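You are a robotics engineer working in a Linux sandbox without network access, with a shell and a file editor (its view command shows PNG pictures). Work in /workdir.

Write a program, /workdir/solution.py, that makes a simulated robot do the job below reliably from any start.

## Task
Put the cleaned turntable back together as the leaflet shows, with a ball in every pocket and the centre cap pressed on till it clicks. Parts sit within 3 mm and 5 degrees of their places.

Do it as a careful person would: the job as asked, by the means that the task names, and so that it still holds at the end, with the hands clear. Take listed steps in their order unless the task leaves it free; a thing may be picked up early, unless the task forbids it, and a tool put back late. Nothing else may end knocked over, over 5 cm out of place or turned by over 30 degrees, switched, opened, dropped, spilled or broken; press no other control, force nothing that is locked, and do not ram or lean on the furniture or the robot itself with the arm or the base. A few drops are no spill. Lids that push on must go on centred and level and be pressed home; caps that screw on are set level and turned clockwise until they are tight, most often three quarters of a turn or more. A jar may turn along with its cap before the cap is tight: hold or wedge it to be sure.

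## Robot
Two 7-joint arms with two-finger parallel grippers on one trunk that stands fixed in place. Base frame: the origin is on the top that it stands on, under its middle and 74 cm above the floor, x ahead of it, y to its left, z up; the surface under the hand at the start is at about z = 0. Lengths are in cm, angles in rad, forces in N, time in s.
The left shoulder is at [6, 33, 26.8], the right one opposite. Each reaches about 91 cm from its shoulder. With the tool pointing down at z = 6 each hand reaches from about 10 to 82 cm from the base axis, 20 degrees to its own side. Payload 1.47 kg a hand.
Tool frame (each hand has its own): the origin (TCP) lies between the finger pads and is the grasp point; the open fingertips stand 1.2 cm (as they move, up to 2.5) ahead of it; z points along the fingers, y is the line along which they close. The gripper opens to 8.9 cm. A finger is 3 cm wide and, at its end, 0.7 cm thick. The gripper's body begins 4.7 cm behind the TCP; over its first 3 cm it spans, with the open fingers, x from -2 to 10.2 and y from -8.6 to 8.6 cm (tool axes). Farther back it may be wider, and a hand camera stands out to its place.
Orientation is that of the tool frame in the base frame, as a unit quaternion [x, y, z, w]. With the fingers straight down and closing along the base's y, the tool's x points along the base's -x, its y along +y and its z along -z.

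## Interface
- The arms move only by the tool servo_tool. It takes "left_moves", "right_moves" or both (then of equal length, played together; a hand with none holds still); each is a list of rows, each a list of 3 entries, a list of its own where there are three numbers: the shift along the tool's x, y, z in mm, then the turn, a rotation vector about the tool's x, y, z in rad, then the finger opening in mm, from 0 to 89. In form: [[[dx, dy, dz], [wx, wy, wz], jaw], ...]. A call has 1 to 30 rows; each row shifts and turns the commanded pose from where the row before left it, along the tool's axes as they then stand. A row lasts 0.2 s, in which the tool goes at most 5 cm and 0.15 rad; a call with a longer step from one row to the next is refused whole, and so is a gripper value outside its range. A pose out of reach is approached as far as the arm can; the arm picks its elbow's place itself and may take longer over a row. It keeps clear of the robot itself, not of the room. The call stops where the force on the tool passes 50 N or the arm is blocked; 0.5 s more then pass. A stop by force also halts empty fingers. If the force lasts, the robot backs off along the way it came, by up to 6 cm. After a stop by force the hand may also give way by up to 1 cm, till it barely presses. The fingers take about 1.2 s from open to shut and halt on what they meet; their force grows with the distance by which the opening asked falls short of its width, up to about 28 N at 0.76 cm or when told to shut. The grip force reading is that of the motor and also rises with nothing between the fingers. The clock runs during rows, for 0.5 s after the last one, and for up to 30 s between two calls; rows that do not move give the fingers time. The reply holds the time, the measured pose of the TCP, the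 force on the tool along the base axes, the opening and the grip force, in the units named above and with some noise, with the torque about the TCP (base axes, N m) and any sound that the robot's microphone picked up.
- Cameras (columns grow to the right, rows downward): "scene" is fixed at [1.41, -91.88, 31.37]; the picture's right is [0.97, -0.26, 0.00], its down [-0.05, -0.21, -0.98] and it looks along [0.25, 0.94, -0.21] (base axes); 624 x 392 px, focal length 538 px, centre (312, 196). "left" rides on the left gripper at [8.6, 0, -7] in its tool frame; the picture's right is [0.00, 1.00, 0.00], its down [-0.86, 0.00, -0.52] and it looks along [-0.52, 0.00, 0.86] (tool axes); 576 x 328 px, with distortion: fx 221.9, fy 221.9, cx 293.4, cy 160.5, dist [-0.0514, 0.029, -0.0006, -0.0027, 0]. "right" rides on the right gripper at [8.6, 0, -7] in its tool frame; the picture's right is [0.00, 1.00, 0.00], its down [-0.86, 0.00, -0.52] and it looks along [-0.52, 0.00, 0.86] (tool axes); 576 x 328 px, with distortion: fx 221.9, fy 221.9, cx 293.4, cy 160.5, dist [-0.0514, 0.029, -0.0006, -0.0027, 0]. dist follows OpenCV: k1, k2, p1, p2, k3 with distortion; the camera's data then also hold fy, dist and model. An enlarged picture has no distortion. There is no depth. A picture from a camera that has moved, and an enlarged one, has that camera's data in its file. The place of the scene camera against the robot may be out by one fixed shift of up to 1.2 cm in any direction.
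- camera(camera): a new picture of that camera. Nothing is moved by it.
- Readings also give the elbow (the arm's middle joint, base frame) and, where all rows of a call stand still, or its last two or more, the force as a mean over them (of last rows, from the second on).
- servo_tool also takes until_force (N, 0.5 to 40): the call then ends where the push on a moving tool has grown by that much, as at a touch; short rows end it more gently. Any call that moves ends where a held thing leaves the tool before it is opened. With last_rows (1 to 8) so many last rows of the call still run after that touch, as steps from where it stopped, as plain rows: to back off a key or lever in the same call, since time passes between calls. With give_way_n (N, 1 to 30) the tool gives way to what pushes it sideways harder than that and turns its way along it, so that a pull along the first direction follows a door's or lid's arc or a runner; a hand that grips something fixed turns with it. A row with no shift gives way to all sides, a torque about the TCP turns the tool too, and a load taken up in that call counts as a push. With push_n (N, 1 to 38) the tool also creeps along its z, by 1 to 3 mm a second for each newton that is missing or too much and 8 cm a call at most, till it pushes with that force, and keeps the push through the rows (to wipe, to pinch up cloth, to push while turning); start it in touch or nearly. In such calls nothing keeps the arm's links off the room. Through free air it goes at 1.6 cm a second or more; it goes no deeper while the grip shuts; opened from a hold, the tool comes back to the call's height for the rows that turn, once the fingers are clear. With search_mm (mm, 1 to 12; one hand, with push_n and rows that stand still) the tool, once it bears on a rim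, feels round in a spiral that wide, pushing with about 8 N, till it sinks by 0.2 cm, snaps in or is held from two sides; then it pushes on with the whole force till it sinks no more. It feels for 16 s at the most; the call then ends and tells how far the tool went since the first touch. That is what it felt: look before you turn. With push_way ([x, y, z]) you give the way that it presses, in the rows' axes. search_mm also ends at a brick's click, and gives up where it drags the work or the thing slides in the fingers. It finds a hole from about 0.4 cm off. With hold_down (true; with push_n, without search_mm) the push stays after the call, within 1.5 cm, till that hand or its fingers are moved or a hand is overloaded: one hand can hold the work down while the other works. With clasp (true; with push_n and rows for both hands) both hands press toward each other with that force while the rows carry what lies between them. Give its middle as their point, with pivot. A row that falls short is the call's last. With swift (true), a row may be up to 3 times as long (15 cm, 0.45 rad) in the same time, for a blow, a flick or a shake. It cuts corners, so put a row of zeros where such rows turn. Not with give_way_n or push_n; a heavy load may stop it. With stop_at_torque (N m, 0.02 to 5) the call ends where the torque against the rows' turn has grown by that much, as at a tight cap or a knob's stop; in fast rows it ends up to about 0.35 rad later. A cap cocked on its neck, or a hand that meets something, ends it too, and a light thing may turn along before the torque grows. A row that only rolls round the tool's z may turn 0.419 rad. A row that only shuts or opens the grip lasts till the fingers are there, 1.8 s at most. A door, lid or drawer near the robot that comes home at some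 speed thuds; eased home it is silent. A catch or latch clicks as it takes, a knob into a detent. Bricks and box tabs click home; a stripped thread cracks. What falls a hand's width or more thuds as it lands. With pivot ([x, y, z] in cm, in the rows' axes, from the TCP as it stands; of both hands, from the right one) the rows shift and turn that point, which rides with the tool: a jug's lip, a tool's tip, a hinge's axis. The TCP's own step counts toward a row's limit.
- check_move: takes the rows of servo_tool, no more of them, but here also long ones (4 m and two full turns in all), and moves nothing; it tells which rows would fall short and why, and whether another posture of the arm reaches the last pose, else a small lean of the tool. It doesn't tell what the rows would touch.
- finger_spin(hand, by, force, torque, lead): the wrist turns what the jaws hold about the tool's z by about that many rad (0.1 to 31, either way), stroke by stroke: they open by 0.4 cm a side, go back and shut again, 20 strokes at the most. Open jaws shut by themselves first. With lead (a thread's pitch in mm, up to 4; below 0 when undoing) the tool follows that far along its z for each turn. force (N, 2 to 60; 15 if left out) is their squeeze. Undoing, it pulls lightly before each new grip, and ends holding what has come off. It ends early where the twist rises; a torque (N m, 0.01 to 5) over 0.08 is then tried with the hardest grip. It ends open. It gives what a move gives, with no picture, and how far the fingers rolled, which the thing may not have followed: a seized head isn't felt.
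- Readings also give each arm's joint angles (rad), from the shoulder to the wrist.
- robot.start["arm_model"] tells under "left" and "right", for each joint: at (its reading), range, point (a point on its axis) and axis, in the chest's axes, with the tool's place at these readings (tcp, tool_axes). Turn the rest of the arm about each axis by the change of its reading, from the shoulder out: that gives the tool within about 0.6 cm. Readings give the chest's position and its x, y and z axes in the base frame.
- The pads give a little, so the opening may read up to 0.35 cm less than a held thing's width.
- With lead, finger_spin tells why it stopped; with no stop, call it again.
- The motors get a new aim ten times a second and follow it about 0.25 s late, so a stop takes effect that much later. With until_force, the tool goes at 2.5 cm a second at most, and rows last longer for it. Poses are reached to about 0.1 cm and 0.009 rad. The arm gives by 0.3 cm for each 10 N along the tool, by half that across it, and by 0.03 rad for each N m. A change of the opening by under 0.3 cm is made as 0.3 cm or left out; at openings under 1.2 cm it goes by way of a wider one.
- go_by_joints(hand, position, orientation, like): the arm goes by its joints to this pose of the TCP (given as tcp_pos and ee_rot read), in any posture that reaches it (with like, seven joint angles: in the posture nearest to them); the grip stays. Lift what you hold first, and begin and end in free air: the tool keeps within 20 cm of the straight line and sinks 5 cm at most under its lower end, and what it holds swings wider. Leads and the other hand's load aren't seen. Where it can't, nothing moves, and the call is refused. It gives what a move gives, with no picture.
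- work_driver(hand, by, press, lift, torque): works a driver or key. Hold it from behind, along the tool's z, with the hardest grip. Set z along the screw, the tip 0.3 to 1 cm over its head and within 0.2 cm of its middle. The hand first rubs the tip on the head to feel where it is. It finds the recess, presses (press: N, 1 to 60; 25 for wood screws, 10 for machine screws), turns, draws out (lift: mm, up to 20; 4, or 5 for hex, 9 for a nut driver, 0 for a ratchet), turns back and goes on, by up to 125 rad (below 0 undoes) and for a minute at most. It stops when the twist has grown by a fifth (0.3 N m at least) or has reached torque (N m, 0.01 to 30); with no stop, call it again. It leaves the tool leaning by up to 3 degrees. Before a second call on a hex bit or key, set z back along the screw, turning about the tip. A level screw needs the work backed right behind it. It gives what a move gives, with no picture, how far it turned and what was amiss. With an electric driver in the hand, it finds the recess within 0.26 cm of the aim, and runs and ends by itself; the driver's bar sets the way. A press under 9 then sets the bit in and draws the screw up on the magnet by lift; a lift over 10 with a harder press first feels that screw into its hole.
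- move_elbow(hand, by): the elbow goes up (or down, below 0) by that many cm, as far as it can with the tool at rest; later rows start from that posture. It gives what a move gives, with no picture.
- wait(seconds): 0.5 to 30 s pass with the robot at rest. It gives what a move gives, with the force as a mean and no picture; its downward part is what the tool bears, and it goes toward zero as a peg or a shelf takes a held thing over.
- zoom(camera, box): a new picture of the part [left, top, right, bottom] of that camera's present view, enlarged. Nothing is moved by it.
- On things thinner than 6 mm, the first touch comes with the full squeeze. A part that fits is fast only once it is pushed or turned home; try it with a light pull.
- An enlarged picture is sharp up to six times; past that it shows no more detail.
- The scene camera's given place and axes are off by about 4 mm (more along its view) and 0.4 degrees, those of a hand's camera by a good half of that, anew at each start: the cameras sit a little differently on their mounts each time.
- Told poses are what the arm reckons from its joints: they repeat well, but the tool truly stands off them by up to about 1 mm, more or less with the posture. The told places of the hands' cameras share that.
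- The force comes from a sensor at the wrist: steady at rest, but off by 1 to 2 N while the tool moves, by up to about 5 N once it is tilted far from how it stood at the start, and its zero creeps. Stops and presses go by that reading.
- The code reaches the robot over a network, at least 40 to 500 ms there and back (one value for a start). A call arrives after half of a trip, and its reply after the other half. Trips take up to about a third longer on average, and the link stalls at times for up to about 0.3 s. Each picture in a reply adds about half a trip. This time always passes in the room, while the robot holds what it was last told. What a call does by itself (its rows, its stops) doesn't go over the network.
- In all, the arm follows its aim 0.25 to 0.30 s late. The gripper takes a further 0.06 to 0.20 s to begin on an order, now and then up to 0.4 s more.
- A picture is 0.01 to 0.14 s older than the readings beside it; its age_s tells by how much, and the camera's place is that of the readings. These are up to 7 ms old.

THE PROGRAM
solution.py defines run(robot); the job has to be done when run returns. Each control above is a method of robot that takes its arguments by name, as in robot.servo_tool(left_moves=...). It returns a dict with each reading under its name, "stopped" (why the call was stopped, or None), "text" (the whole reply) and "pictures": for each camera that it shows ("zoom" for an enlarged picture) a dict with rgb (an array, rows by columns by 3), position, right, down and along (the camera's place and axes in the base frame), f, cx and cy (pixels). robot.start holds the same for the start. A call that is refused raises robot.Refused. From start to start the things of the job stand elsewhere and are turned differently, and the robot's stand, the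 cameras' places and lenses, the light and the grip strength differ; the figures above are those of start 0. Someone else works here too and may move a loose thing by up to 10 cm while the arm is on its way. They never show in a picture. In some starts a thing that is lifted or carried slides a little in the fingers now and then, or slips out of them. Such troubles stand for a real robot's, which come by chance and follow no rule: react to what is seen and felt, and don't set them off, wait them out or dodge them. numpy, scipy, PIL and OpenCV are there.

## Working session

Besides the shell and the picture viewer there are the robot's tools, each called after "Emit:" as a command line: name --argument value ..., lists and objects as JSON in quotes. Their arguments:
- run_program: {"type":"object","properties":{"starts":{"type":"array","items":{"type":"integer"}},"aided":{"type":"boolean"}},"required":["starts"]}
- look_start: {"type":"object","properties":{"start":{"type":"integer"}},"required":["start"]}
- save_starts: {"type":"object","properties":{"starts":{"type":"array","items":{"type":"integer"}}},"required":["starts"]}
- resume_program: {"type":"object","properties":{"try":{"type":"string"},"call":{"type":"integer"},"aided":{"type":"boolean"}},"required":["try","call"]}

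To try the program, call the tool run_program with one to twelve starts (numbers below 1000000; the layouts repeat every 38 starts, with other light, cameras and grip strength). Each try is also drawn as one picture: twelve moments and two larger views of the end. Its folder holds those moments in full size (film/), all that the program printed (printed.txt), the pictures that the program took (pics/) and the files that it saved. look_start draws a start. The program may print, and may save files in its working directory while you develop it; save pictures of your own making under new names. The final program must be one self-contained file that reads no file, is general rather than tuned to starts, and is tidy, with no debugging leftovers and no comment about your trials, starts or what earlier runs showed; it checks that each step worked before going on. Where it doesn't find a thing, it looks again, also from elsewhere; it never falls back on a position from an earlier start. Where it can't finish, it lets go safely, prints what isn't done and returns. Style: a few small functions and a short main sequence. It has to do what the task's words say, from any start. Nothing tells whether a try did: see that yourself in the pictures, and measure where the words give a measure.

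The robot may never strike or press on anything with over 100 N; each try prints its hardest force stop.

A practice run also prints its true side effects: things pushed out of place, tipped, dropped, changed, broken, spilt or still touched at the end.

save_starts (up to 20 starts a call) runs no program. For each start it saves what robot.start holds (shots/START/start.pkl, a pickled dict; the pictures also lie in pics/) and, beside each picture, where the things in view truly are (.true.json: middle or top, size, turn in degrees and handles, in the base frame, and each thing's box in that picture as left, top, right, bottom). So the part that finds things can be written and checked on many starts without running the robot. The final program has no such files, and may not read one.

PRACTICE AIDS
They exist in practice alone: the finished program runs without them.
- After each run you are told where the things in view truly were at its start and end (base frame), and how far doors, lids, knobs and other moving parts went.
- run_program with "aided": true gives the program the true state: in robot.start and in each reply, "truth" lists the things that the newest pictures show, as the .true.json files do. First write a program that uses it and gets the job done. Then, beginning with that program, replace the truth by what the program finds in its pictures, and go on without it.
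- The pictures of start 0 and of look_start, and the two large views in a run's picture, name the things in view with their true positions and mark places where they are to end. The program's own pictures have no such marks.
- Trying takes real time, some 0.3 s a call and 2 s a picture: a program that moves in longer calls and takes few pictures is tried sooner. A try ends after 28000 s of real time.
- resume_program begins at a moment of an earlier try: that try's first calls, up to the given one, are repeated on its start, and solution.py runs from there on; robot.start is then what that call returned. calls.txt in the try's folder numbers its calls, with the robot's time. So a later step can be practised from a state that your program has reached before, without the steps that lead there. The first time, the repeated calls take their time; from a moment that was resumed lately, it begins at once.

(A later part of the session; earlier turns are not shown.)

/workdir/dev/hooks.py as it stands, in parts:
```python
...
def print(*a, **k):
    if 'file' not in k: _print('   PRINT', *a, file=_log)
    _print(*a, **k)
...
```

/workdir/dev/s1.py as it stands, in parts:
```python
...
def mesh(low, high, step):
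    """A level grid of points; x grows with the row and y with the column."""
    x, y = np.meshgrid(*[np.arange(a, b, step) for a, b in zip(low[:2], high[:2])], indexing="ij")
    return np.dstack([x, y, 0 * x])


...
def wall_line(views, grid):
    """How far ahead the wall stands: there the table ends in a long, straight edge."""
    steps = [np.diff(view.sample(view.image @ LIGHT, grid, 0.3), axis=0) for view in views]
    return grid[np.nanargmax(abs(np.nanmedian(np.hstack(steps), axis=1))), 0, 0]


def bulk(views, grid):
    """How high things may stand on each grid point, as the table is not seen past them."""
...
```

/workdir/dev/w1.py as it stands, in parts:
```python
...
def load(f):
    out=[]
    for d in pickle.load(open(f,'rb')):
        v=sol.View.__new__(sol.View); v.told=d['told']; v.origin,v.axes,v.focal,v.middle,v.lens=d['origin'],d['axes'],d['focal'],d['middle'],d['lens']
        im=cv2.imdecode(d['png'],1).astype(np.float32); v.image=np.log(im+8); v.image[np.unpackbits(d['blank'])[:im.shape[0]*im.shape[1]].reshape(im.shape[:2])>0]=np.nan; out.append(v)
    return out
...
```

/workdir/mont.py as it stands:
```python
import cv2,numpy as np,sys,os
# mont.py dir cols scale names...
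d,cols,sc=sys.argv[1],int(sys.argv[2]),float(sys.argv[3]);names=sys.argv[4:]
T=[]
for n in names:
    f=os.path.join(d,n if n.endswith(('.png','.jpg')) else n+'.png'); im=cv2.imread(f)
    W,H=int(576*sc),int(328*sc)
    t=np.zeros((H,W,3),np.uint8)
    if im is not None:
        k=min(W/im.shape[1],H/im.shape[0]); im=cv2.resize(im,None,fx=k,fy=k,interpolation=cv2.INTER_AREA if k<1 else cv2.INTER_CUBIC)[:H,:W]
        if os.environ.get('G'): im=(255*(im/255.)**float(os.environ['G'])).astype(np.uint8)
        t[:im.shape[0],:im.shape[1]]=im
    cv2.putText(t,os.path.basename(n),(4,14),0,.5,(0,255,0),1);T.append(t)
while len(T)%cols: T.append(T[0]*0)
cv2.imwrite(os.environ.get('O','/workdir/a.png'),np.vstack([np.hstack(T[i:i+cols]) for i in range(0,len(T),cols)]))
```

```bash
cd /workdir; python3 mont.py runs/040_start108/pics 3 0.72 208_left 210_left 221_right 223_right 249_left 251_left; ls runs/040_start108/pics | grep png | sed -n '30,48p' | tr '\n' ' '; python3 - <<'EOF'
import cv2,numpy as np,pickle
T=[]
for k in (2,3,4):
    V=pickle.load(open(f'/workdir/runs/040_start108/survey{k}.pkl','rb'))
    T.append(np.hstack([cv2.resize(cv2.imdecode(V[i]['png'],1)[...,::-1],None,fx=.6,fy=.6,interpolation=cv2.INTER_AREA) for i in (2,3,7)]+[cv2.resize(cv2.imread(f'/workdir/runs/040_start108/map{k}.jpg'),(346,197))]))
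cv2.imwrite('/workdir/a.png',np.vstack(T))
EOF
```

```text
139_right.png 141_right.png 143_right.png 146_right.png 150_zoom.png 159_zoom.png 186_zoom.png 187_zoom.png 191_zoom.png 206_zoom.png 207_zoom.png 211_zoom.png 226_zoom.png 227_zoom.png 231_zoom.png 240_left.png 243_left.png 245_left.png 247_left.png [ WARN:0@0.019] global loadsave.cpp:275 findDecoder imread_('runs/040_start108/pics/208_left.png'): can't open/read file: check file path/integrity
[ WARN:0@0.019] global loadsave.cpp:275 findDecoder imread_('runs/040_start108/pics/210_left.png'): can't open/read file: check file path/integrity
[ WARN:0@0.019] global loadsave.cpp:275 findDecoder imread_('runs/040_start108/pics/221_right.png'): can't open/read file: check file path/integrity
[ WARN:0@0.019] global loadsave.cpp:275 findDecoder imread_('runs/040_start108/pics/223_right.png'): can't open/read file: check file path/integrity
[ WARN:0@0.019] global loadsave.cpp:275 findDecoder imread_('runs/040_start108/pics/249_left.png'): can't open/read file: check file path/integrity
[ WARN:0@0.019] global loadsave.cpp:275 findDecoder imread_('runs/040_start108/pics/251_left.png'): can't open/read file: check file path/integrity
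```

View /workdir/a.png

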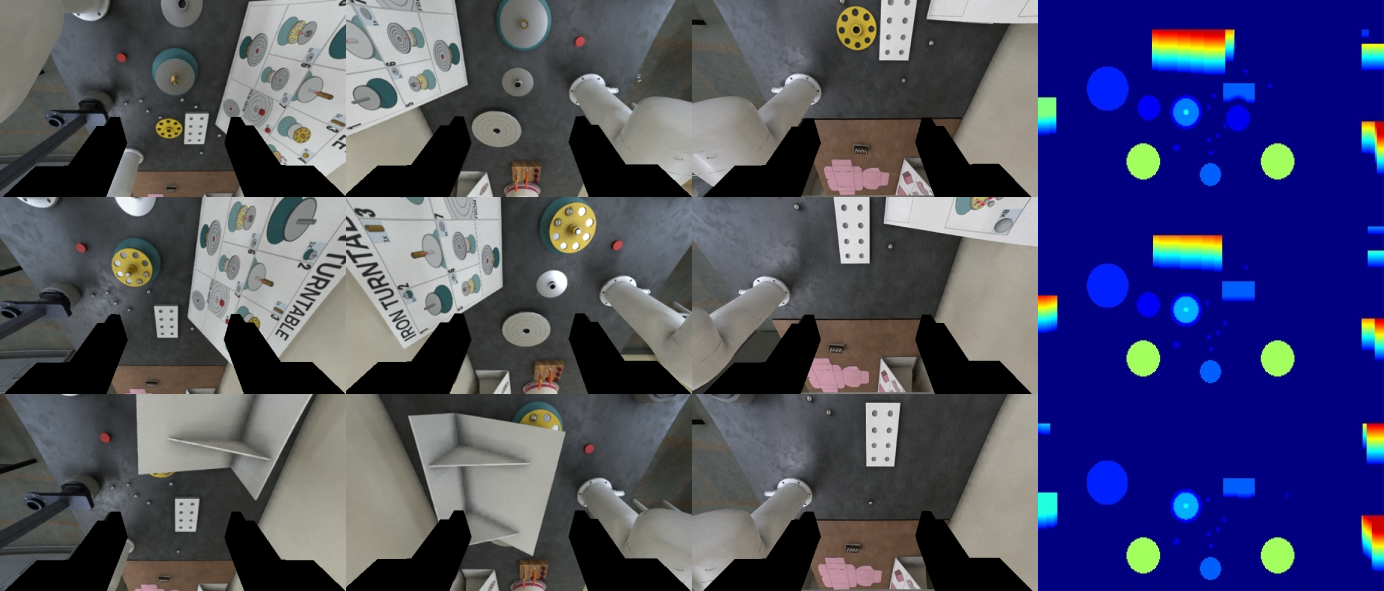

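```bash
cd /workdir/dev; cat s1.py s2.py s3.py > /tmp/sol.py; python3 - <<'EOF'
import json,glob,numpy as np
for s in (32,2,0):
  for f in glob.glob(f'/workdir/shots/{s}/pics/*.true.json'):
    d=json.load(open(f)); d=d if isinstance(d,list) else d.get('things',d)
    t=[t for t in d if t['name']=='leaflet']
    if t: print(t[0]); break
EOF
cat > w4.py <<'EOF'
from w1 import *
import types,warnings,json; warnings.simplefilter('ignore')
from multiprocessing import Pool
from scipy import ndimage
def leaflet(n):
  for f in glob.glob(f'/workdir/shots/{n%38}/pics/*.true.json'):
    d=json.load(open(f)); d=d if isinstance(d,list) else d.get('things',d)
    t=[t for t in d if t['name']=='leaflet']
    if t: return t[0]
def one(f):
    n=int(f.split('start')[1].split('/')[0]); g=sol.mesh(np.array([-10.,-85]),np.array([80.,85]),0.5); V=load(f)
    return f,leaflet(n),sol.bulk(V,g).astype(np.float16),sol.wall_line(V,g[g[:,0,0]>50])
if __name__=='__main__':
    F=[f for f in sorted(glob.glob('/workdir/runs/0[234]*/survey*.pkl')) if f.split('/')[3][:3] in ('029','031','038','039','040') and not ('start108' in f and int(f.split('survey')[1][:-4])>3)]
    with Pool(4) as p: R=p.map(one,F)
    pickle.dump(R,open('/tmp/bulks.pkl','wb')); print(len(R))
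EOF
nproc; time python3 w4.py
```

```text
{'name': 'leaflet', 'centre': [56.2, 9.4, 13.3], 'size': [42.0, 19.3, 26.5], 'yaw': -94.0, 'tilt': 0, 'foot_top_z': [0.0, 26.5], 'box': [243, 0, 457, 157]}
{'name': 'leaflet', 'centre': [57.4, 12.2, 13.3], 'size': [42.0, 19.3, 26.5], 'yaw': -88.0, 'tilt': 0, 'foot_top_z': [0.0, 26.5], 'box': [253, 4, 444, 196]}
{'name': 'leaflet', 'centre': [63.5, -13.0, 13.3], 'size': [42.0, 19.3, 26.5], 'yaw': -90.0, 'tilt': 0, 'foot_top_z': [0.0, 26.5], 'box': [434, 106, 624, 317]}
2
98
real	0m47.886s
user	1m22.865s
sys	0m6.818s
```

```bash
cd /workdir/dev && wc -l s1.py s2.py s3.py && cat s1.py
```

```text
  326 s1.py
  350 s2.py
  479 s3.py
 1155 total
"""Puts the turntable together: bush, cage, balls, top race, platter and centre cap.

Lengths are in cm in the base frame. Every part is round, so the hand cameras find it by its
rims; a spot is the middle of a part's underside.
"""
import contextlib
import itertools
import warnings
from collections import namedtuple

import cv2
import numpy as np
from scipy import ndimage
from scipy.optimize import least_squares
from scipy.spatial.transform import Rotation

UP = np.array([0.0, 0.0, 1.0])
FLIP = np.diag([1.0, -1.0, -1.0])
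TWISTS = np.linspace(-2.6, 2.6, 21)  # the turns of the wrist that are tried
HEADINGS = np.arange(36) * np.pi / 36  # the ways in which a fallen bush may point

# Colours, as weights on the logarithms of red, green and blue.
LIGHT = np.float32([1, 1, 1]) / 3
RED = np.float32([1, -1, 0])
YELLOW = np.float32([0.5, 0.5, -1])

# A rim has more of its colour inside than outside. Its outline lies at the height `far` on the
# side away from the camera and at the height `near` on the side toward it.
Rim = namedtuple("Rim", "radius far near colour")


class Part:
    """rims: what it is known by; grip and tip: the opening and the fingertips' height that it is taken with;
    face: the height of the face that it is pressed on; seat: where it stands when mounted."""

    def __init__(self, name, radius, height, rims, grip=0.0, tip=0.0, face=0.0, seat=0.0):
        self.name, self.radius, self.height, self.rims = name, radius, height, rims
        self.grip, self.tip, self.face, self.seat = grip, tip, face, seat


FOOT = Part("foot", 7.5, 6.0, [Rim(5.6, 6.0, 6.0, RED + LIGHT / 2)])
BUSH = Part("bush", 0.95, 3.8, [Rim(0.63, 3.68, 3.68, -LIGHT), Rim(0.93, 3.76, 3.76, LIGHT + YELLOW)],
            grip=1.9, tip=2.0, seat=6.0)
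FALLEN = Part("fallen bush", 2.1, 1.9, [Rim(0.95, 0.95, 0.95, YELLOW)], grip=1.9, tip=0.3)
CAGE = Part("cage", 5.65, 1.5, [Rim(5.62, 0.35, 0.35, LIGHT), Rim(5.65, 0.35, 0.0, YELLOW)],
            grip=2.8, tip=0.6, face=0.4, seat=6.0)
BALL = Part("ball", 0.8, 1.6, [Rim(0.68, 1.05, 1.05, LIGHT)], grip=1.6, tip=0.3, seat=6.0)
RACE = Part("top race", 5.4, 1.8, [Rim(5.4, 0.3, 0.3, LIGHT), Rim(0.97, 1.72, 1.72, -LIGHT)],
            grip=2.8, tip=0.55, face=0.3, seat=7.6)
PLATTER = Part("platter", 10.0, 3.0, [Rim(10.0, 2.95, 2.95, LIGHT), Rim(1.45, 2.92, 2.92, -LIGHT)],
               grip=1.0, face=3.0, seat=7.9)
CAP = Part("centre cap", 1.4, 1.1, [Rim(1.4, 1.0, 0.0, RED)], grip=2.8, tip=0.5, face=1.1, seat=9.8)
SPINDLE = Part("spindle", 0.6, 10.6, [Rim(0.6, 10.45, 10.45, -YELLOW)])
ORDER = BUSH, CAGE, BALL, RACE, PLATTER, CAP
POCKETS, POCKET_CIRCLE = 8, 4.2
# Heights of a part's underside: where it is surely on its guide, and how far it is led.
WAY_DOWN = {BUSH: (6.3, 6.0), CAGE: (9.68, 6.0), RACE: (9.68, 7.6), PLATTER: (9.1, 7.9), CAP: (10.7, 10.55)}


class Trouble(Exception):
    """A step that could not be done."""


# ---------------------------------------------------------------------------------- geometry

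def turned(rotvec):
    return cv2.Rodrigues(np.asarray(rotvec, float))[0]


def turn_of(matrix):
    return Rotation.from_matrix(matrix).as_rotvec()


def spokes(count, phase=0.0):
    """Level unit vectors, evenly spread."""
    angle = phase + np.arange(count) * 2 * np.pi / count
    return np.column_stack([np.cos(angle), np.sin(angle), 0 * angle])


def apart(a, b):
    """Level distance between points."""
    return np.linalg.norm((np.asarray(a) - b)[..., :2], axis=-1)


def mesh(low, high, step):
    """A level grid of points; x grows with the row and y with the column."""
    x, y = np.meshgrid(*[np.arange(a, b, step) for a, b in zip(low[:2], high[:2])], indexing="ij")
    return np.dstack([x, y, 0 * x])


def facing(yaw, tilt=0.0, roll=0.0):
    """Fingers down with the camera toward yaw; tilt leans the wrist that way, roll to its side."""
    return Rotation.from_euler("ZYX", [yaw, tilt, roll]).as_matrix() @ FLIP


def tip_reach(width):
    """How far the fingertips stand ahead of the TCP at this opening."""
    return np.sqrt(30.25 - (width / 2 - 0.9) ** 2) - 3


def filled(box, step):
    """Points that fill a box, given as its three ranges."""
    return np.array(list(itertools.product(*[np.linspace(a, b, int(abs(b - a) / step) + 2) for a, b in box])))


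def finger_boxes(width):
    """Boxes round the fingers and their links, in the tool frame."""
    half, tip = width / 2, tip_reach(width)
    return [((-1.5, 1.5), (side * half, side * (half + out)), (tip - back, tip - front))
            for side in (-1, 1) for out, front, back in ((0.7, 0, 1), (1.3, 1, 4), (3, 4, 6), (5.4, 6, 9))]


def hand_points(width):
    """Points that fill the fingers, the gripper's body, the camera and the wrist, in the tool frame."""
    solid = [((-2.5, 2.5), (-5.5, 5.5), (-8, -4.7)), ((0, 10.2), (-2, 2), (-10, -6.3)),
             ((-5.5, 5.5), (-5.5, 5.5), (-32, -8))]
    return np.vstack([filled(box, 1.2) for box in finger_boxes(width)] + [filled(box, 2.5) for box in solid])


def part_points(part):
    """Points that outline a part, from its spot."""
    return np.vstack([spokes(24) * part.radius * share + UP * height
                      for share in (0.3, 0.65, 1) for height in (0, part.height)])


# ---------------------------------------------------------------------------------- pictures

class View:
    """One picture of a hand camera; fix is the camera's shift and turn on its mount."""

    def __init__(self, picture, fix):
        self.told = picture["position"], np.column_stack([picture["right"], picture["down"], picture["along"]])
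        self.focal, self.middle = picture["f"], [picture["cx"], picture["cy"]]
        self.lens = picture.get("dist", np.zeros(5))
        self.image = np.log(picture["rgb"].astype(np.float32) + 8)
        self.correct(fix)

    def correct(self, fix):
        origin, axes = self.told
        self.origin, self.axes = origin + axes @ fix[:3], axes @ turned(fix[3:])

    def blank(self, points):
        """Leaves out what a body with these corners covers."""
        outline = cv2.convexHull(self.pixels(points).astype(np.int32))
        cv2.fillConvexPoly(self.image, outline, (np.nan,) * 3)

    def pixels(self, points):
        local = (points - self.origin) @ self.axes
        flat = np.clip(local[..., :2] / np.maximum(local[..., 2:], 0.01), -3, 3)
        square = (flat ** 2).sum(-1, keepdims=True)
        k1, k2, p1, p2 = self.lens[:4]
        skew = np.array([p2, p1])
        flat = flat * (1 + k1 * square + k2 * square ** 2 + 2 * (flat @ skew)[..., None]) + square * skew
        return flat * self.focal + self.middle

    def sample(self, image, points, blur=0.0):
        """Values of an image of this view at a 2-d array of points, blurred by so many cm."""
        if blur:
            distance = np.linalg.norm(points.mean((0, 1)) - self.origin)
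            image = cv2.GaussianBlur(image, (0, 0), blur * self.focal / distance)
        where = (self.pixels(points) - 0.5).astype(np.float32)
        return cv2.remap(image, where, None, cv2.INTER_LINEAR, borderValue=(np.nan,) * 4)


def edge_votes(view, grid, rim, outlines):
    """For each outline and grid point, how well the picture's edges run round it, and how much of that is seen.

    An outline is a square array that tells how many grid steps each of its cells lies outside it.
    """
    step = grid[1, 0, 0] - grid[0, 0, 0]
    plan = view.sample(view.image @ rim.colour, grid + UP * (rim.far + rim.near) / 2, step / 3)
    slope = np.array(np.gradient(plan))
    slope /= np.hypot(*slope) + 0.06

    def total(values, kernel):
        return cv2.filter2D(np.nan_to_num(values), -1, kernel, borderType=cv2.BORDER_CONSTANT)

    for outside in outlines:
        band = np.maximum(0, 1 - abs(outside))
        band /= band.sum()
        inward = -sum(total(part, band * way) for part, way in zip(slope, np.gradient(outside)))
        yield inward, total(np.isfinite(slope[0]).astype(np.float32), band)


def rim_votes(view, grid, rim):
    """Edge votes for a circle."""
    radius = rim.radius / (grid[1, 0, 0] - grid[0, 0, 0])
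    size = int(radius) + 2
    return next(edge_votes(view, grid, rim, [np.hypot(*np.mgrid[-size:size + 1, -size:size + 1]) - radius]))


def bar_votes(view, grid, rim, headings=HEADINGS[::3]):
    """Edge votes for a bar twice as long as it is wide, at the best of these headings."""
    radius = rim.radius / (grid[1, 0, 0] - grid[0, 0, 0])
    size = int(2.3 * radius) + 2
    x, y = np.mgrid[-size:size + 1, -size:size + 1]
    cells = [(x + 1j * y) * np.exp(-1j * heading) for heading in headings]
    bars = [np.maximum(abs(cell.real) - 2 * radius, abs(cell.imag) - radius) for cell in cells]
    return np.max(list(edge_votes(view, grid, rim, bars)), axis=0)


def glint_votes(view, grid, rim):
    """For each grid point, how far it outshines all that lies round it, and whether that is seen."""
    step = grid[1, 0, 0] - grid[0, 0, 0]
    plan = view.sample(view.image @ rim.colour, grid + UP * rim.far, 0.25)
    size = int(1.8 / step)
    length = np.hypot(*np.mgrid[-size:size + 1, -size:size + 1]) * step
    seen = ndimage.minimum_filter(np.isfinite(plan), 2 * size + 1)
    plan = np.nan_to_num(plan)
    lead = plan - cv2.dilate(plan, np.uint8((length > 1.2) & (length < 1.8)))
    return ndimage.maximum_filter(np.clip(2 * lead, 0, 1), 3) * seen, seen


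def likeness(views, rims, grid, vote=rim_votes):
    """For each grid point, how much the views agree that these rims stand there (up to 1)."""
    rays = [view.origin - grid for view in views]
    weights = [(ray[..., 2] / np.linalg.norm(ray, axis=-1)) ** 4 for ray in rays]
    scores = []
    for rim in rims:
        votes, seen = sum(w * np.array(vote(view, grid, rim)) for view, w in zip(views, weights))
        scores.append(votes / (seen + 0.1))
    return np.min(scores, axis=0)


def trace(view, rim, spot, reach):
    """Points of the sharpest edge within reach of where the rim is expected."""
    way = spokes(120)
    height = np.where(way @ (view.origin - spot) > 0, rim.near, rim.far)
    ring = spot + way * rim.radius + height[:, None] * UP
    across = np.linspace(-reach, reach, 41)
    profile = view.sample(view.image @ rim.colour, ring[:, None] + way[:, None] * across[:, None], reach / 16)
    seen = np.isfinite(profile).all(1)
    fall = np.maximum(-np.gradient(profile[seen], axis=1), 1e-6)
    weight = fall ** 2 * (abs(across - across[fall.argmax(1), None]) < reach / 4)
    shift = weight @ across / weight.sum(1)
    return ring[seen] + way[seen] * shift[:, None], way[seen], shift


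def fit_rim(view, rim, spot):
    """Returns the spot that fits the rim best, the rim's seeming radius and the share that fits."""
    for reach in np.array([4, 2, 1.2]) * (0.06 + rim.radius / 80):
        _, way, shift = trace(view, rim, spot, reach)
        if len(shift) < 25:
            return spot, rim.radius, 0.0
        terms = np.column_stack([way[:, :2], np.ones(len(way))])
        fit = least_squares(lambda x: terms @ x - shift, np.zeros(3), loss="cauchy", f_scale=reach / 8)
        spot, rim = spot + [*fit.x[:2], 0], rim._replace(radius=rim.radius + fit.x[2])
    return spot, rim.radius, np.mean(abs(fit.fun) < reach / 3)


def recognise(view, rims, guess, slack):
    """The spot of these rims within slack of the guess and at its height, or None if there is none."""
    rim = rims[0]
    span = rim.radius + slack + 0.8
    grid = mesh(guess - span, guess + span, min(0.25, rim.radius / 5)) + UP * guess[2]
    score = likeness([view], rims, grid) * (apart(grid, guess) <= slack)
    spot, radius, share = fit_rim(view, rim, grid[np.unravel_index(score.argmax(), score.shape)])
    right_size = abs(radius - rim.radius) < 0.12 + rim.radius / 20
    return spot if score.max() > 0.25 and share > 0.2 + rim.radius / 25 and right_size else None


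def fallen_lie(view, guess):
    """The spot and heading of the fallen bush near the guess, or None if it is not there."""
    grid = mesh(guess - 5, guess + 5, 0.2)
    scores = np.array([bar_votes(view, grid, FALLEN.rims[0], [heading])[0] for heading in HEADINGS])
    turn, row, column = np.unravel_index(scores.argmax(), scores.shape)
    return (grid[row, column], HEADINGS[turn]) if scores.max() > 0.3 else None


def has_ball(view, pocket):
    """A ball mirrors the room, while the floor of an empty pocket is plain."""
    points = pocket + UP * 0.2 + spokes(40) * np.linspace(0.1, 0.5, 6)[:, None, None]
    return np.std(view.sample(view.image, points, 0.03) - view.sample(view.image, points, 0.06)) > 0.0225


def mount_error(views, spots):
    """The shift and turn of a camera on its mount that make its views of the foot agree."""
    rim = FOOT.rims[0]
    rays = [(trace(view, rim, spot, 0.15)[0] - view.origin) @ view.axes for view, spot in zip(views, spots)]

    def misfit(x):
        errors = [x[:3] / 0.3, x[3:6] / 0.005]
        for view, local in zip(views, rays):
            origin, ray = view.origin + view.axes @ x[:3], local @ (view.axes @ turned(x[3:6])).T
            hits = origin + ray * (rim.far - origin[2]) / ray[:, 2:]
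            errors.append((apart(hits, [*x[6:], 0]) - rim.radius) / 0.1)
        return np.concatenate(errors)

    return least_squares(misfit, [0] * 6 + list(spots[0][:2]), loss="soft_l1", f_scale=0.5).x[:6]


def wall_line(views, grid):
    """How far ahead the wall stands: there the table ends in a long, straight edge."""
    steps = [np.diff(view.sample(view.image @ LIGHT, grid, 0.3), axis=0) for view in views]
    return grid[np.nanargmax(abs(np.nanmedian(np.hstack(steps), axis=1))), 0, 0]


def bulk(views, grid):
    """How high things may stand on each grid point, as the table is not seen past them."""
    middle = grid[30:110, 40:-40]
    hidden, heights = np.ones(grid.shape[:2], bool), np.zeros(grid.shape[:2])
    tables = []
    for view in views:
        tone = cv2.blur(view.image, (3, 3)) - np.nanmedian(view.sample(view.image, middle), axis=(0, 1))
        light = tone @ LIGHT
        table = (light < 0.45) & (abs(tone - light[..., None]).max(2) < 0.16)
        patches, _ = ndimage.label(ndimage.binary_opening(table, np.ones((5, 5))))
        wide = np.bincount(patches.ravel()) > patches.size / 25
        tables.append(np.float32(wide[patches] & (patches > 0)))
    for level in np.arange(0.5, 27, 1.5):
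        for view, table in zip(views, tables):
            hidden &= ~(view.sample(table, grid + UP * level) > 0.9)
        heights[hidden] = level + 1.5
    return heights


def as_wedges(heights, step):
    """Fills each patch of a height map out to a block whose front leans back like a leaflet."""
    wedges = np.zeros_like(heights)
    patches, _ = ndimage.label(heights > 0)
    for number, box in enumerate(ndimage.find_objects(patches), 1):
        patch = patches[box] == number
        depth = np.maximum.accumulate(patch).cumsum(0) * step
        wedge = np.minimum((depth > 0) * 1.5 + depth * 1.4, np.median(heights[box][patch]))
        wedges[box] = np.maximum(wedges[box], wedge)
    return wedges
```

```bash
cd /workdir/dev && cat s2.py
```

```text
# ---------------------------------------------------------------------------------- arms

def rows_between(start, poses, jaws, step, turn=0.14):
    """Servo rows from the pose `start` through the poses, while the opening goes through jaws."""
    rows, (pos, rot) = [], start
    for (next_pos, next_rot), jaw, next_jaw in zip(poses, jaws, jaws[1:]):
        shift, spin = next_pos - pos, turn_of(rot.T @ next_rot)
        count = int(max(np.linalg.norm(shift) / step, np.linalg.norm(spin) / turn)) + 1
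        for opening in np.linspace(jaw, next_jaw, count + 1)[1:]:
            rows.append([(rot.T @ shift * 10 / count).tolist(), (spin / count).tolist(), float(opening * 10)])
            rot = rot @ turned(spin / count)
        pos = next_pos
    return rows


class Arm:
    """One arm: pos and rot are its commanded pose, tcp and axes the measured one."""

    def __init__(self, robot, side):
        self.robot, self.side = robot, side
        self.model = {key: np.array(value) for key, value in robot.start["arm_model"][side].items()}
        self.base = self.model["point"][0] * [1, 1, 0]
        self.fix = np.zeros(6)
        self.jaw, self.parked, self.heard = 8.9, False, ""
        self.part, self.offset = None, None  # what it holds, and that part's middle in the tool frame
        self.way_back = None  # the poses by which it took the platter
        self.read(robot.start, trust=1)
        self.first = View(robot.start["pictures"][side], self.fix), self.tcp, self.axes

    def read(self, reply, trust=0.3):
        self.reply = reply
        self.heard += reply.get("heard") or ""
        self.tcp = np.array(reply[f"{self.side}_tcp_pos"])
        self.axes = Rotation.from_quat(reply[f"{self.side}_ee_rot"]).as_matrix()
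        self.angles = np.array(reply[f"{self.side}_joint angles"])
        self.width = reply[f"{self.side}_width"]
        if trust == 1:
            self.pos, self.rot = self.tcp, self.axes
        self.pos = self.pos + trust * (self.tcp - self.pos)
        self.rot = self.rot @ turned(trust * turn_of(self.rot.T @ self.axes))

    def servo(self, rows, **guard):
        return self.robot.servo_tool(**{f"{self.side}_moves": rows}, **guard)

    def follow(self, poses, jaw=None, step=4.5, turn=0.14, **guard):
        """Goes through the poses in free air; tells whether it got there."""
        jaws = np.linspace(self.jaw, self.jaw if jaw is None else jaw, len(poses) + 1)
        rows = rows_between((self.pos, self.rot), poses, jaws, step, turn)
        self.jaw, self.parked = jaws[-1], False
        for first in range(0, len(rows), 30):
            reply = self.servo(rows[first:first + 30], **guard)
            if reply["stopped"]:
                break
        self.pos, self.rot = poses[-1]
        there = np.linalg.norm(reply[f"{self.side}_tcp_pos"] - self.pos) < 0.6 and not reply["stopped"]
        self.read(reply, trust=0.3 if there else 1)
        return there

    def shift(self, by, **how):
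        return self.follow([(self.pos + by, self.rot)], **how)

    def feel(self, by, force, step=0.4):
        """Goes straight on till it is pushed back with that force; returns the way that is left."""
        length = np.linalg.norm(by)
        rows = rows_between((self.pos, self.rot), [(self.pos + by, self.rot)], [self.jaw] * 2,
                            max(step, length / 29))
        self.read(self.servo(rows, until_force=force), trust=0)
        gone = (self.tcp - self.pos) @ by / length
        self.pos = self.pos + by * (gone / length if self.reply["stopped"] else 1)
        return length - gone

    def push(self, force, rock=0.0, **how):
        """Pushes down with that force for some seconds, while the hand rocks round by that angle."""
        lean = np.tile(spokes(8), (3, 1)) * rock * np.hanning(24)[:, None] ** 0.3
        rows = [[[0, 0, 0], turn.tolist(), self.jaw * 10] for turn in np.diff(lean, axis=0)]
        self.read(self.servo(rows, push_n=force, push_way=(-UP @ self.rot).tolist(), **how), trust=1)

    def tip_height(self):
        return self.tcp[2] + self.axes[2, 2] * tip_reach(self.width)

    def set_jaw(self, opening):
        self.jaw = opening
        self.read(self.servo([[[0, 0, 0], [0, 0, 0], opening * 10]]), trust=0)

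    def can_follow(self, poses, slack=0.0):
        """Whether the poses are in reach, also if they lay that much nearer to the robot and to either side."""
        for aside in {slack, -slack}:
            shifted = [(pos + [-slack, aside, 0], rot) for pos, rot in poses]
            rows = rows_between((self.pos, self.rot), shifted, [self.jaw] * (len(poses) + 1), np.inf, np.inf)
            try:
                if "short" in self.robot.check_move(**{f"{self.side}_moves": rows})["text"]:
                    return False
            except self.robot.Refused:
                return False
        return True

    def joints(self, angles):
        """The joints' points and axes, and the tool's pose, at these joint angles."""
        model, pos, rot = self.model, np.array(self.robot.start["chest position"]), np.eye(3)
        points, axes = [], []
        for point, axis, turn in zip(model["point"], model["axis"], angles - model["at"]):
            points.append(pos + rot @ point)
            axes.append(rot @ axis)
            rot = rot @ turned(turn * axis)
            pos = points[-1] - rot @ point
        return np.array(points), np.array(axes), pos + rot @ model["tcp"], rot @ model["tool_axes"].T

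    def rehearse(self, poses):
        """The joint angles and the forearm's points along the poses, as the servo takes the least joint motion."""
        pos, rot, postures, forearm = self.pos, self.rot, [self.angles], []
        for shift, spin, _ in rows_between((pos, rot), poses, [0] * (len(poses) + 1), 3):
            pos, rot = pos + rot @ shift / 10, rot @ turned(spin)
            points, axes, tcp, tool = self.joints(postures[-1])
            rates = np.vstack([np.cross(axes, tcp - points).T / 100, axes.T])
            lag = np.concatenate([(pos - tcp) / 100, turn_of(rot @ tool.T)])
            postures.append(postures[-1] + rates.T @ np.linalg.solve(rates @ rates.T + 1e-4 * np.eye(6), lag))
            forearm.append(np.linspace(points[3], points[5], 6))
        return np.array(postures), np.vstack(forearm)

    def elbow_sags(self):
        return abs(np.sin(self.angles[1]) * np.sin(self.angles[2])) > 0.55

    def bearing(self, pos):
        return np.arctan2(pos[1] - self.base[1], pos[0] - self.base[0])

    def polar(self, pos, rot):
        """A pose as bearing and distance from the arm's base, height, twist, tilt and roll."""
        yaw, tilt, roll = Rotation.from_matrix(rot @ FLIP).as_euler("ZYX")
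        twist = (yaw - self.bearing(pos) + np.pi) % (2 * np.pi) - np.pi
        return np.array([self.bearing(pos), apart(pos, self.base), pos[2], twist, tilt, roll])

    def pose(self, bearing, distance, height, twist, tilt=0.0, roll=0.0):
        return self.base + spokes(1, bearing)[0] * distance + UP * height, facing(bearing + twist, tilt, roll)

    def strain(self, pos, rot):
        """A cost that grows as the wrist comes near either arm's base, goes far out or twists toward its stop."""
        own, other = apart(pos - 27 * rot[:, 2], [self.base, self.base * [1, -1, 0]])
        cramp = max(0, 26 - own) / 3 + max(0, 22 - other) + max(0, own - 58) / 4
        return cramp + (self.polar(pos, rot)[3] / 2.6) ** 4

    def settle_posture(self, pos, rot):
        """Goes by the joints to a pose high over the table, with the elbow straight up."""
        bearing, _, _, twist, _, _ = self.polar(pos, rot)
        sense = np.sign(self.model["axis"][0, 2])
        like = [float(sense * bearing), -0.5, 0, 2.1, 0, 1.5, float(-sense * twist)]
        self.read(self.robot.go_by_joints(hand=self.side, position=pos.tolist(), like=like,
                                          orientation=Rotation.from_matrix(rot).as_quat().tolist()), trust=1)

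    def holds(self):
        return self.part is not None and abs(self.width - self.part.grip + 0.1) < 0.4

    def laden(self):
        """Whether the part is still between the fingers, even if it has shifted there."""
        return self.part is not None and self.width > 0.3

    def load_spot(self):
        return self.tcp + self.axes @ self.offset - UP * self.part.height / 2

    def note_load(self, part, spot):
        self.part, self.offset = part, (spot + UP * part.height / 2 - self.tcp) @ self.axes

    def carrying_to(self, spot, rot):
        """The pose that brings the held part to the spot."""
        return spot + UP * self.part.height / 2 - rot @ self.offset, rot

    def outline(self):
        """Points of the hand and of what it holds, in the tool frame."""
        load = [(self.load_spot() + part_points(self.part) - self.tcp) @ self.axes] if self.part else []
        return np.vstack([hand_points(max(self.width, self.jaw))] + load)

    def look(self, at=None, radius=0.0):
        """A picture, enlarged round a point if one is given, with the fingers left out."""
        if at is None:
            picture = self.robot.camera(camera=self.side)["pictures"][self.side]
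        else:
            first, pos, rot = self.first
            pixels = first.pixels(pos + (at + spokes(16) * radius - self.tcp) @ self.axes @ rot.T)
            size = first.image.shape[1::-1]
            low = np.clip(pixels.min(0), 0, np.subtract(size, 40))
            high = np.clip(pixels.max(0), low + 40, size)
            picture = self.robot.zoom(camera=self.side, box=[int(v) for v in (*low, *high)])["pictures"]["zoom"]
        view = View(picture, self.fix)
        for box in finger_boxes(self.width):
            view.blank(self.tcp + filled(box, np.inf) @ self.axes.T)
        return view

    def locate(self, part, guess, slack):
        """Looks closely for a part that is not in this hand; returns its spot or None."""
        view = self.look(guess + UP * part.rims[0].far, part.radius + slack + 0.5)
        if self.part:
            view.blank(self.load_spot() + part_points(self.part) * [1.05, 1.05, 1])
        return recognise(view, part.rims, guess, slack)


# ---------------------------------------------------------------------------------- the table

class Bench:
    """What stands where, and how the arms get about between it."""
    LOW, HIGH, STEP = np.array([-10.0, -85.0]), np.array([80.0, 85.0]), 0.5

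    def __init__(self, robot):
        self.arms = [Arm(robot, side) for side in ("left", "right")]
        self.grid = mesh(self.LOW, self.HIGH, self.STEP)
        self.clutter = np.zeros(self.grid.shape[:2])
        self.wall = np.inf  # how far ahead it stands
        self.axis = None  # the foot's spot
        self.mounted = [FOOT]
        self.loose = []  # (part, spot), the likeliest first
        self.misses = []  # (part, spot) where a close look did not find it
        self.blocked = []  # gripping poses that led nowhere
        self.pockets = []  # the spots of the empty pockets
        self.views = []  # (arm, view) of the last survey
        self.surveys = 0

    def survey(self):
        """Looks over the whole table, from other places each time, and notes what is where."""
        self.views, self.pockets, shift = [], [], [0, -7, 5, -3][self.surveys % 4]
        self.surveys += 1
        for arm in self.arms:
            self.make_way(arm)
            side = np.sign(arm.base[1])
            for y, yaw in ((45, -1), (45, 1), (12, 1), (12, -1)):
                pos = np.array([36 + shift, side * (y + abs(shift)), 35])
                self.travel(arm, pos, facing(side * yaw * np.pi / 2), jaw=8.9)
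                self.views.append((arm, arm.look()))
        self.note()

    def note(self):
        for arm, view in self.views:
            view.correct(arm.fix)
        views = [view for _, view in self.views]
        self.wall = wall_line(views, self.grid[self.grid[:, 0, 0] > 50])
        grid = mesh(self.LOW, self.HIGH, self.STEP / 2)
        score = likeness(views, FOOT.rims, grid)
        if score.max() > 0.36 and PLATTER not in self.mounted:
            self.axis = grid[np.unravel_index(score.argmax(), score.shape)]
        if self.axis is None:
            return
        free = (apart(grid, self.axis) > 7.5) & (apart(grid, [0, 0, 0]) > 6)
        free &= (grid[..., 0] > -4) & (grid[..., 0] < self.wall)
        for arm in self.arms:
            free &= apart(grid, arm.base) > 7
        self.loose = []
        self.note_parts(views, (CAGE, PLATTER, RACE), grid, free)
        open_table = free & (apart(grid, self.axis) > max(part.radius for part in self.mounted))
        heights = bulk(views, self.grid) * ndimage.binary_erosion(open_table[::2, ::2], iterations=5, border_value=1)
        heights *= ndimage.binary_opening(heights > 0, np.ones((7, 7)))
        self.clutter = as_wedges(heights, self.STEP)
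        free &= np.kron(ndimage.maximum_filter(self.clutter, 3), np.ones((2, 2))) == 0
        self.note_parts(views, (CAP, BUSH), grid, free)
        toppled = self.lacks(BUSH) and self.find(BUSH) is None
        self.note_parts(views, (FALLEN, BALL) if toppled else (BALL,), grid, free)

    def note_parts(self, views, parts, grid, free):
        for part in filter(self.lacks, parts):
            vote, least = {BALL: (glint_votes, 0.2), FALLEN: (bar_votes, 0.45)}.get(part, (rim_votes, 0.2))
            score = likeness(views, part.rims, grid, vote)
            for missed, spot in self.misses:
                score[(apart(grid, spot) < 1.5) & (missed is part)] *= 0.6
            for _ in range(self.lacks(part)):
                best = np.unravel_index((score * free).argmax(), free.shape)
                if score[best] > least:
                    self.loose.append((part, grid[best]))
                    free &= apart(grid, grid[best]) > max(part.radius + 0.7, 2.4)

    def lacks(self, part):
        """How many such parts are still to be mounted."""
        return (POCKETS if part is BALL else 1) - self.mounted.count(part)

    def find(self, part):
        """Where such a part was seen on the table, or None."""
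        return next((spot for kind, spot in self.loose if kind is part), None)

    def forget(self, spot):
        self.loose = [(part, other) for part, other in self.loose if other is not spot]

    def heights(self, but=None):
        """A map of how high things stand, without the loose part at the spot `but`."""
        heights = np.select([self.grid[..., 0] >= self.wall, self.clutter > 0], [30.0, self.clutter], -9.0)
        discs = [(spot, part.radius, part.height) for part, spot in self.loose if spot is not but]
        discs += [(np.zeros(3), 5.0, 5.0)] + [(arm.base, 8.0, 15.0) for arm in self.arms]  # the robot's post and arms
        if self.axis is not None:
            discs += [(self.axis, part.radius, part.seat + part.height) for part in self.mounted[1:]]
            discs += [(self.axis, 7.5, 2.0), (self.axis, 6.0, FOOT.height), (self.axis, 0.6, SPINDLE.height)]
        for spot, radius, height in discs:
            heights[(apart(self.grid, spot) < radius + 0.2) & (heights < height)] = height
        return heights

    def gauge(self, margin, but=None):
        """A function that tells by how much points must rise to clear all things by the margin."""
        size = 2 * round(margin / self.STEP) + 1
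        heights = cv2.dilate(self.heights(but), cv2.getStructuringElement(cv2.MORPH_ELLIPSE, (size, size)))

        def rise(points):
            cells = np.clip(np.rint((points[:, :2] - self.LOW) / self.STEP), 0, np.subtract(heights.shape, 1))
            return (heights[tuple(cells.astype(int).T)] + margin - points[:, 2]).max()

        return rise

    def crowding(self, but=None):
        """A function that gives a cost for how near points come to things."""
        gauges = [(self.gauge(margin, but), weight) for margin, weight in ((0, 8), (0.5, 4), (1, 2), (2.5, 1))]
        return lambda points: sum(weight * np.log1p(max(0, rise(points))) for rise, weight in gauges)

    def failures(self, pos, rot):
        """A cost for the times that a gripping pose like this one has led nowhere."""
        return 9 * sum(apart(pos, at) < 3 and np.linalg.norm(turn_of(rot.T @ was)) < 0.3 for at, was in self.blocked)

    def route(self, arm, start, end, outline):
        """Poses that lead round the arm's base, over all things and short of the wall; a load stays low."""
        way = np.linspace(arm.polar(*start), arm.polar(*end), 25) * [1, 1, 0, 1, 1, 1]
        places, rots = map(np.array, zip(*[arm.pose(*stage) for stage in way]))
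        fronts = places[:, 0] + (rots[:, 0] @ outline.T).max(1)
        places[:, 0] -= np.maximum(0, fronts - max(self.wall - 6, fronts[0], fronts[-1]))
        rise, bodies = self.gauge(1.5 if arm.part else 2.0), places[:, None] + outline @ rots.transpose(0, 2, 1)
        needs = [max(rise(points), 1.5 - points[:, 2].min()) for points in bodies]
        places[:, 2] = ndimage.maximum_filter(needs, 5) if arm.part else max(start[0][2], end[0][2], *needs)
        return list(zip(places, rots))[::2 if arm.part else 4] + [end]

    def travel(self, arm, pos, rot, **how):
        return arm.follow(self.route(arm, (arm.pos, arm.rot), (pos, rot), arm.outline()), **how)

    def rise(self, arm, height):
        """Takes a hand up to a height, by a sidestep where it cannot go straight up; tells whether it got there."""
        outline, needs = arm.outline() @ arm.rot.T, self.gauge(1.0)
        for aside in np.vstack([0 * UP, spokes(8) * 6, spokes(8) * 14]):
            lift = max(0, *(needs(arm.pos + aside * share + outline) for share in (0.3, 0.6, 1)))
            steps = UP * lift, UP * lift + aside, UP * max(lift, height - arm.pos[2]) + aside
            path = [(arm.pos + by, arm.rot) for by in steps]
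            if arm.can_follow(path) and arm.follow(path):
                return True
        return False

    def park(self, arm):
        """Takes an arm out to its side and straightens its posture."""
        goal = arm.pose(np.sign(arm.base[1]) * 1.5, 42, 34, 0.0)
        if not arm.parked and self.rise(arm, 34):
            path = self.route(arm, (arm.pos, arm.rot), goal, arm.outline())
            if not (arm.can_follow(path) and arm.follow(path)) or abs(arm.angles[2]) > 0.3:
                arm.settle_posture(*goal)
            arm.parked = True

    def make_way(self, busy):
        """Parks the other arm."""
        self.park(next(arm for arm in self.arms if arm is not busy))

    def heard(self, sound):
        return any(sound in arm.heard for arm in self.arms)
```

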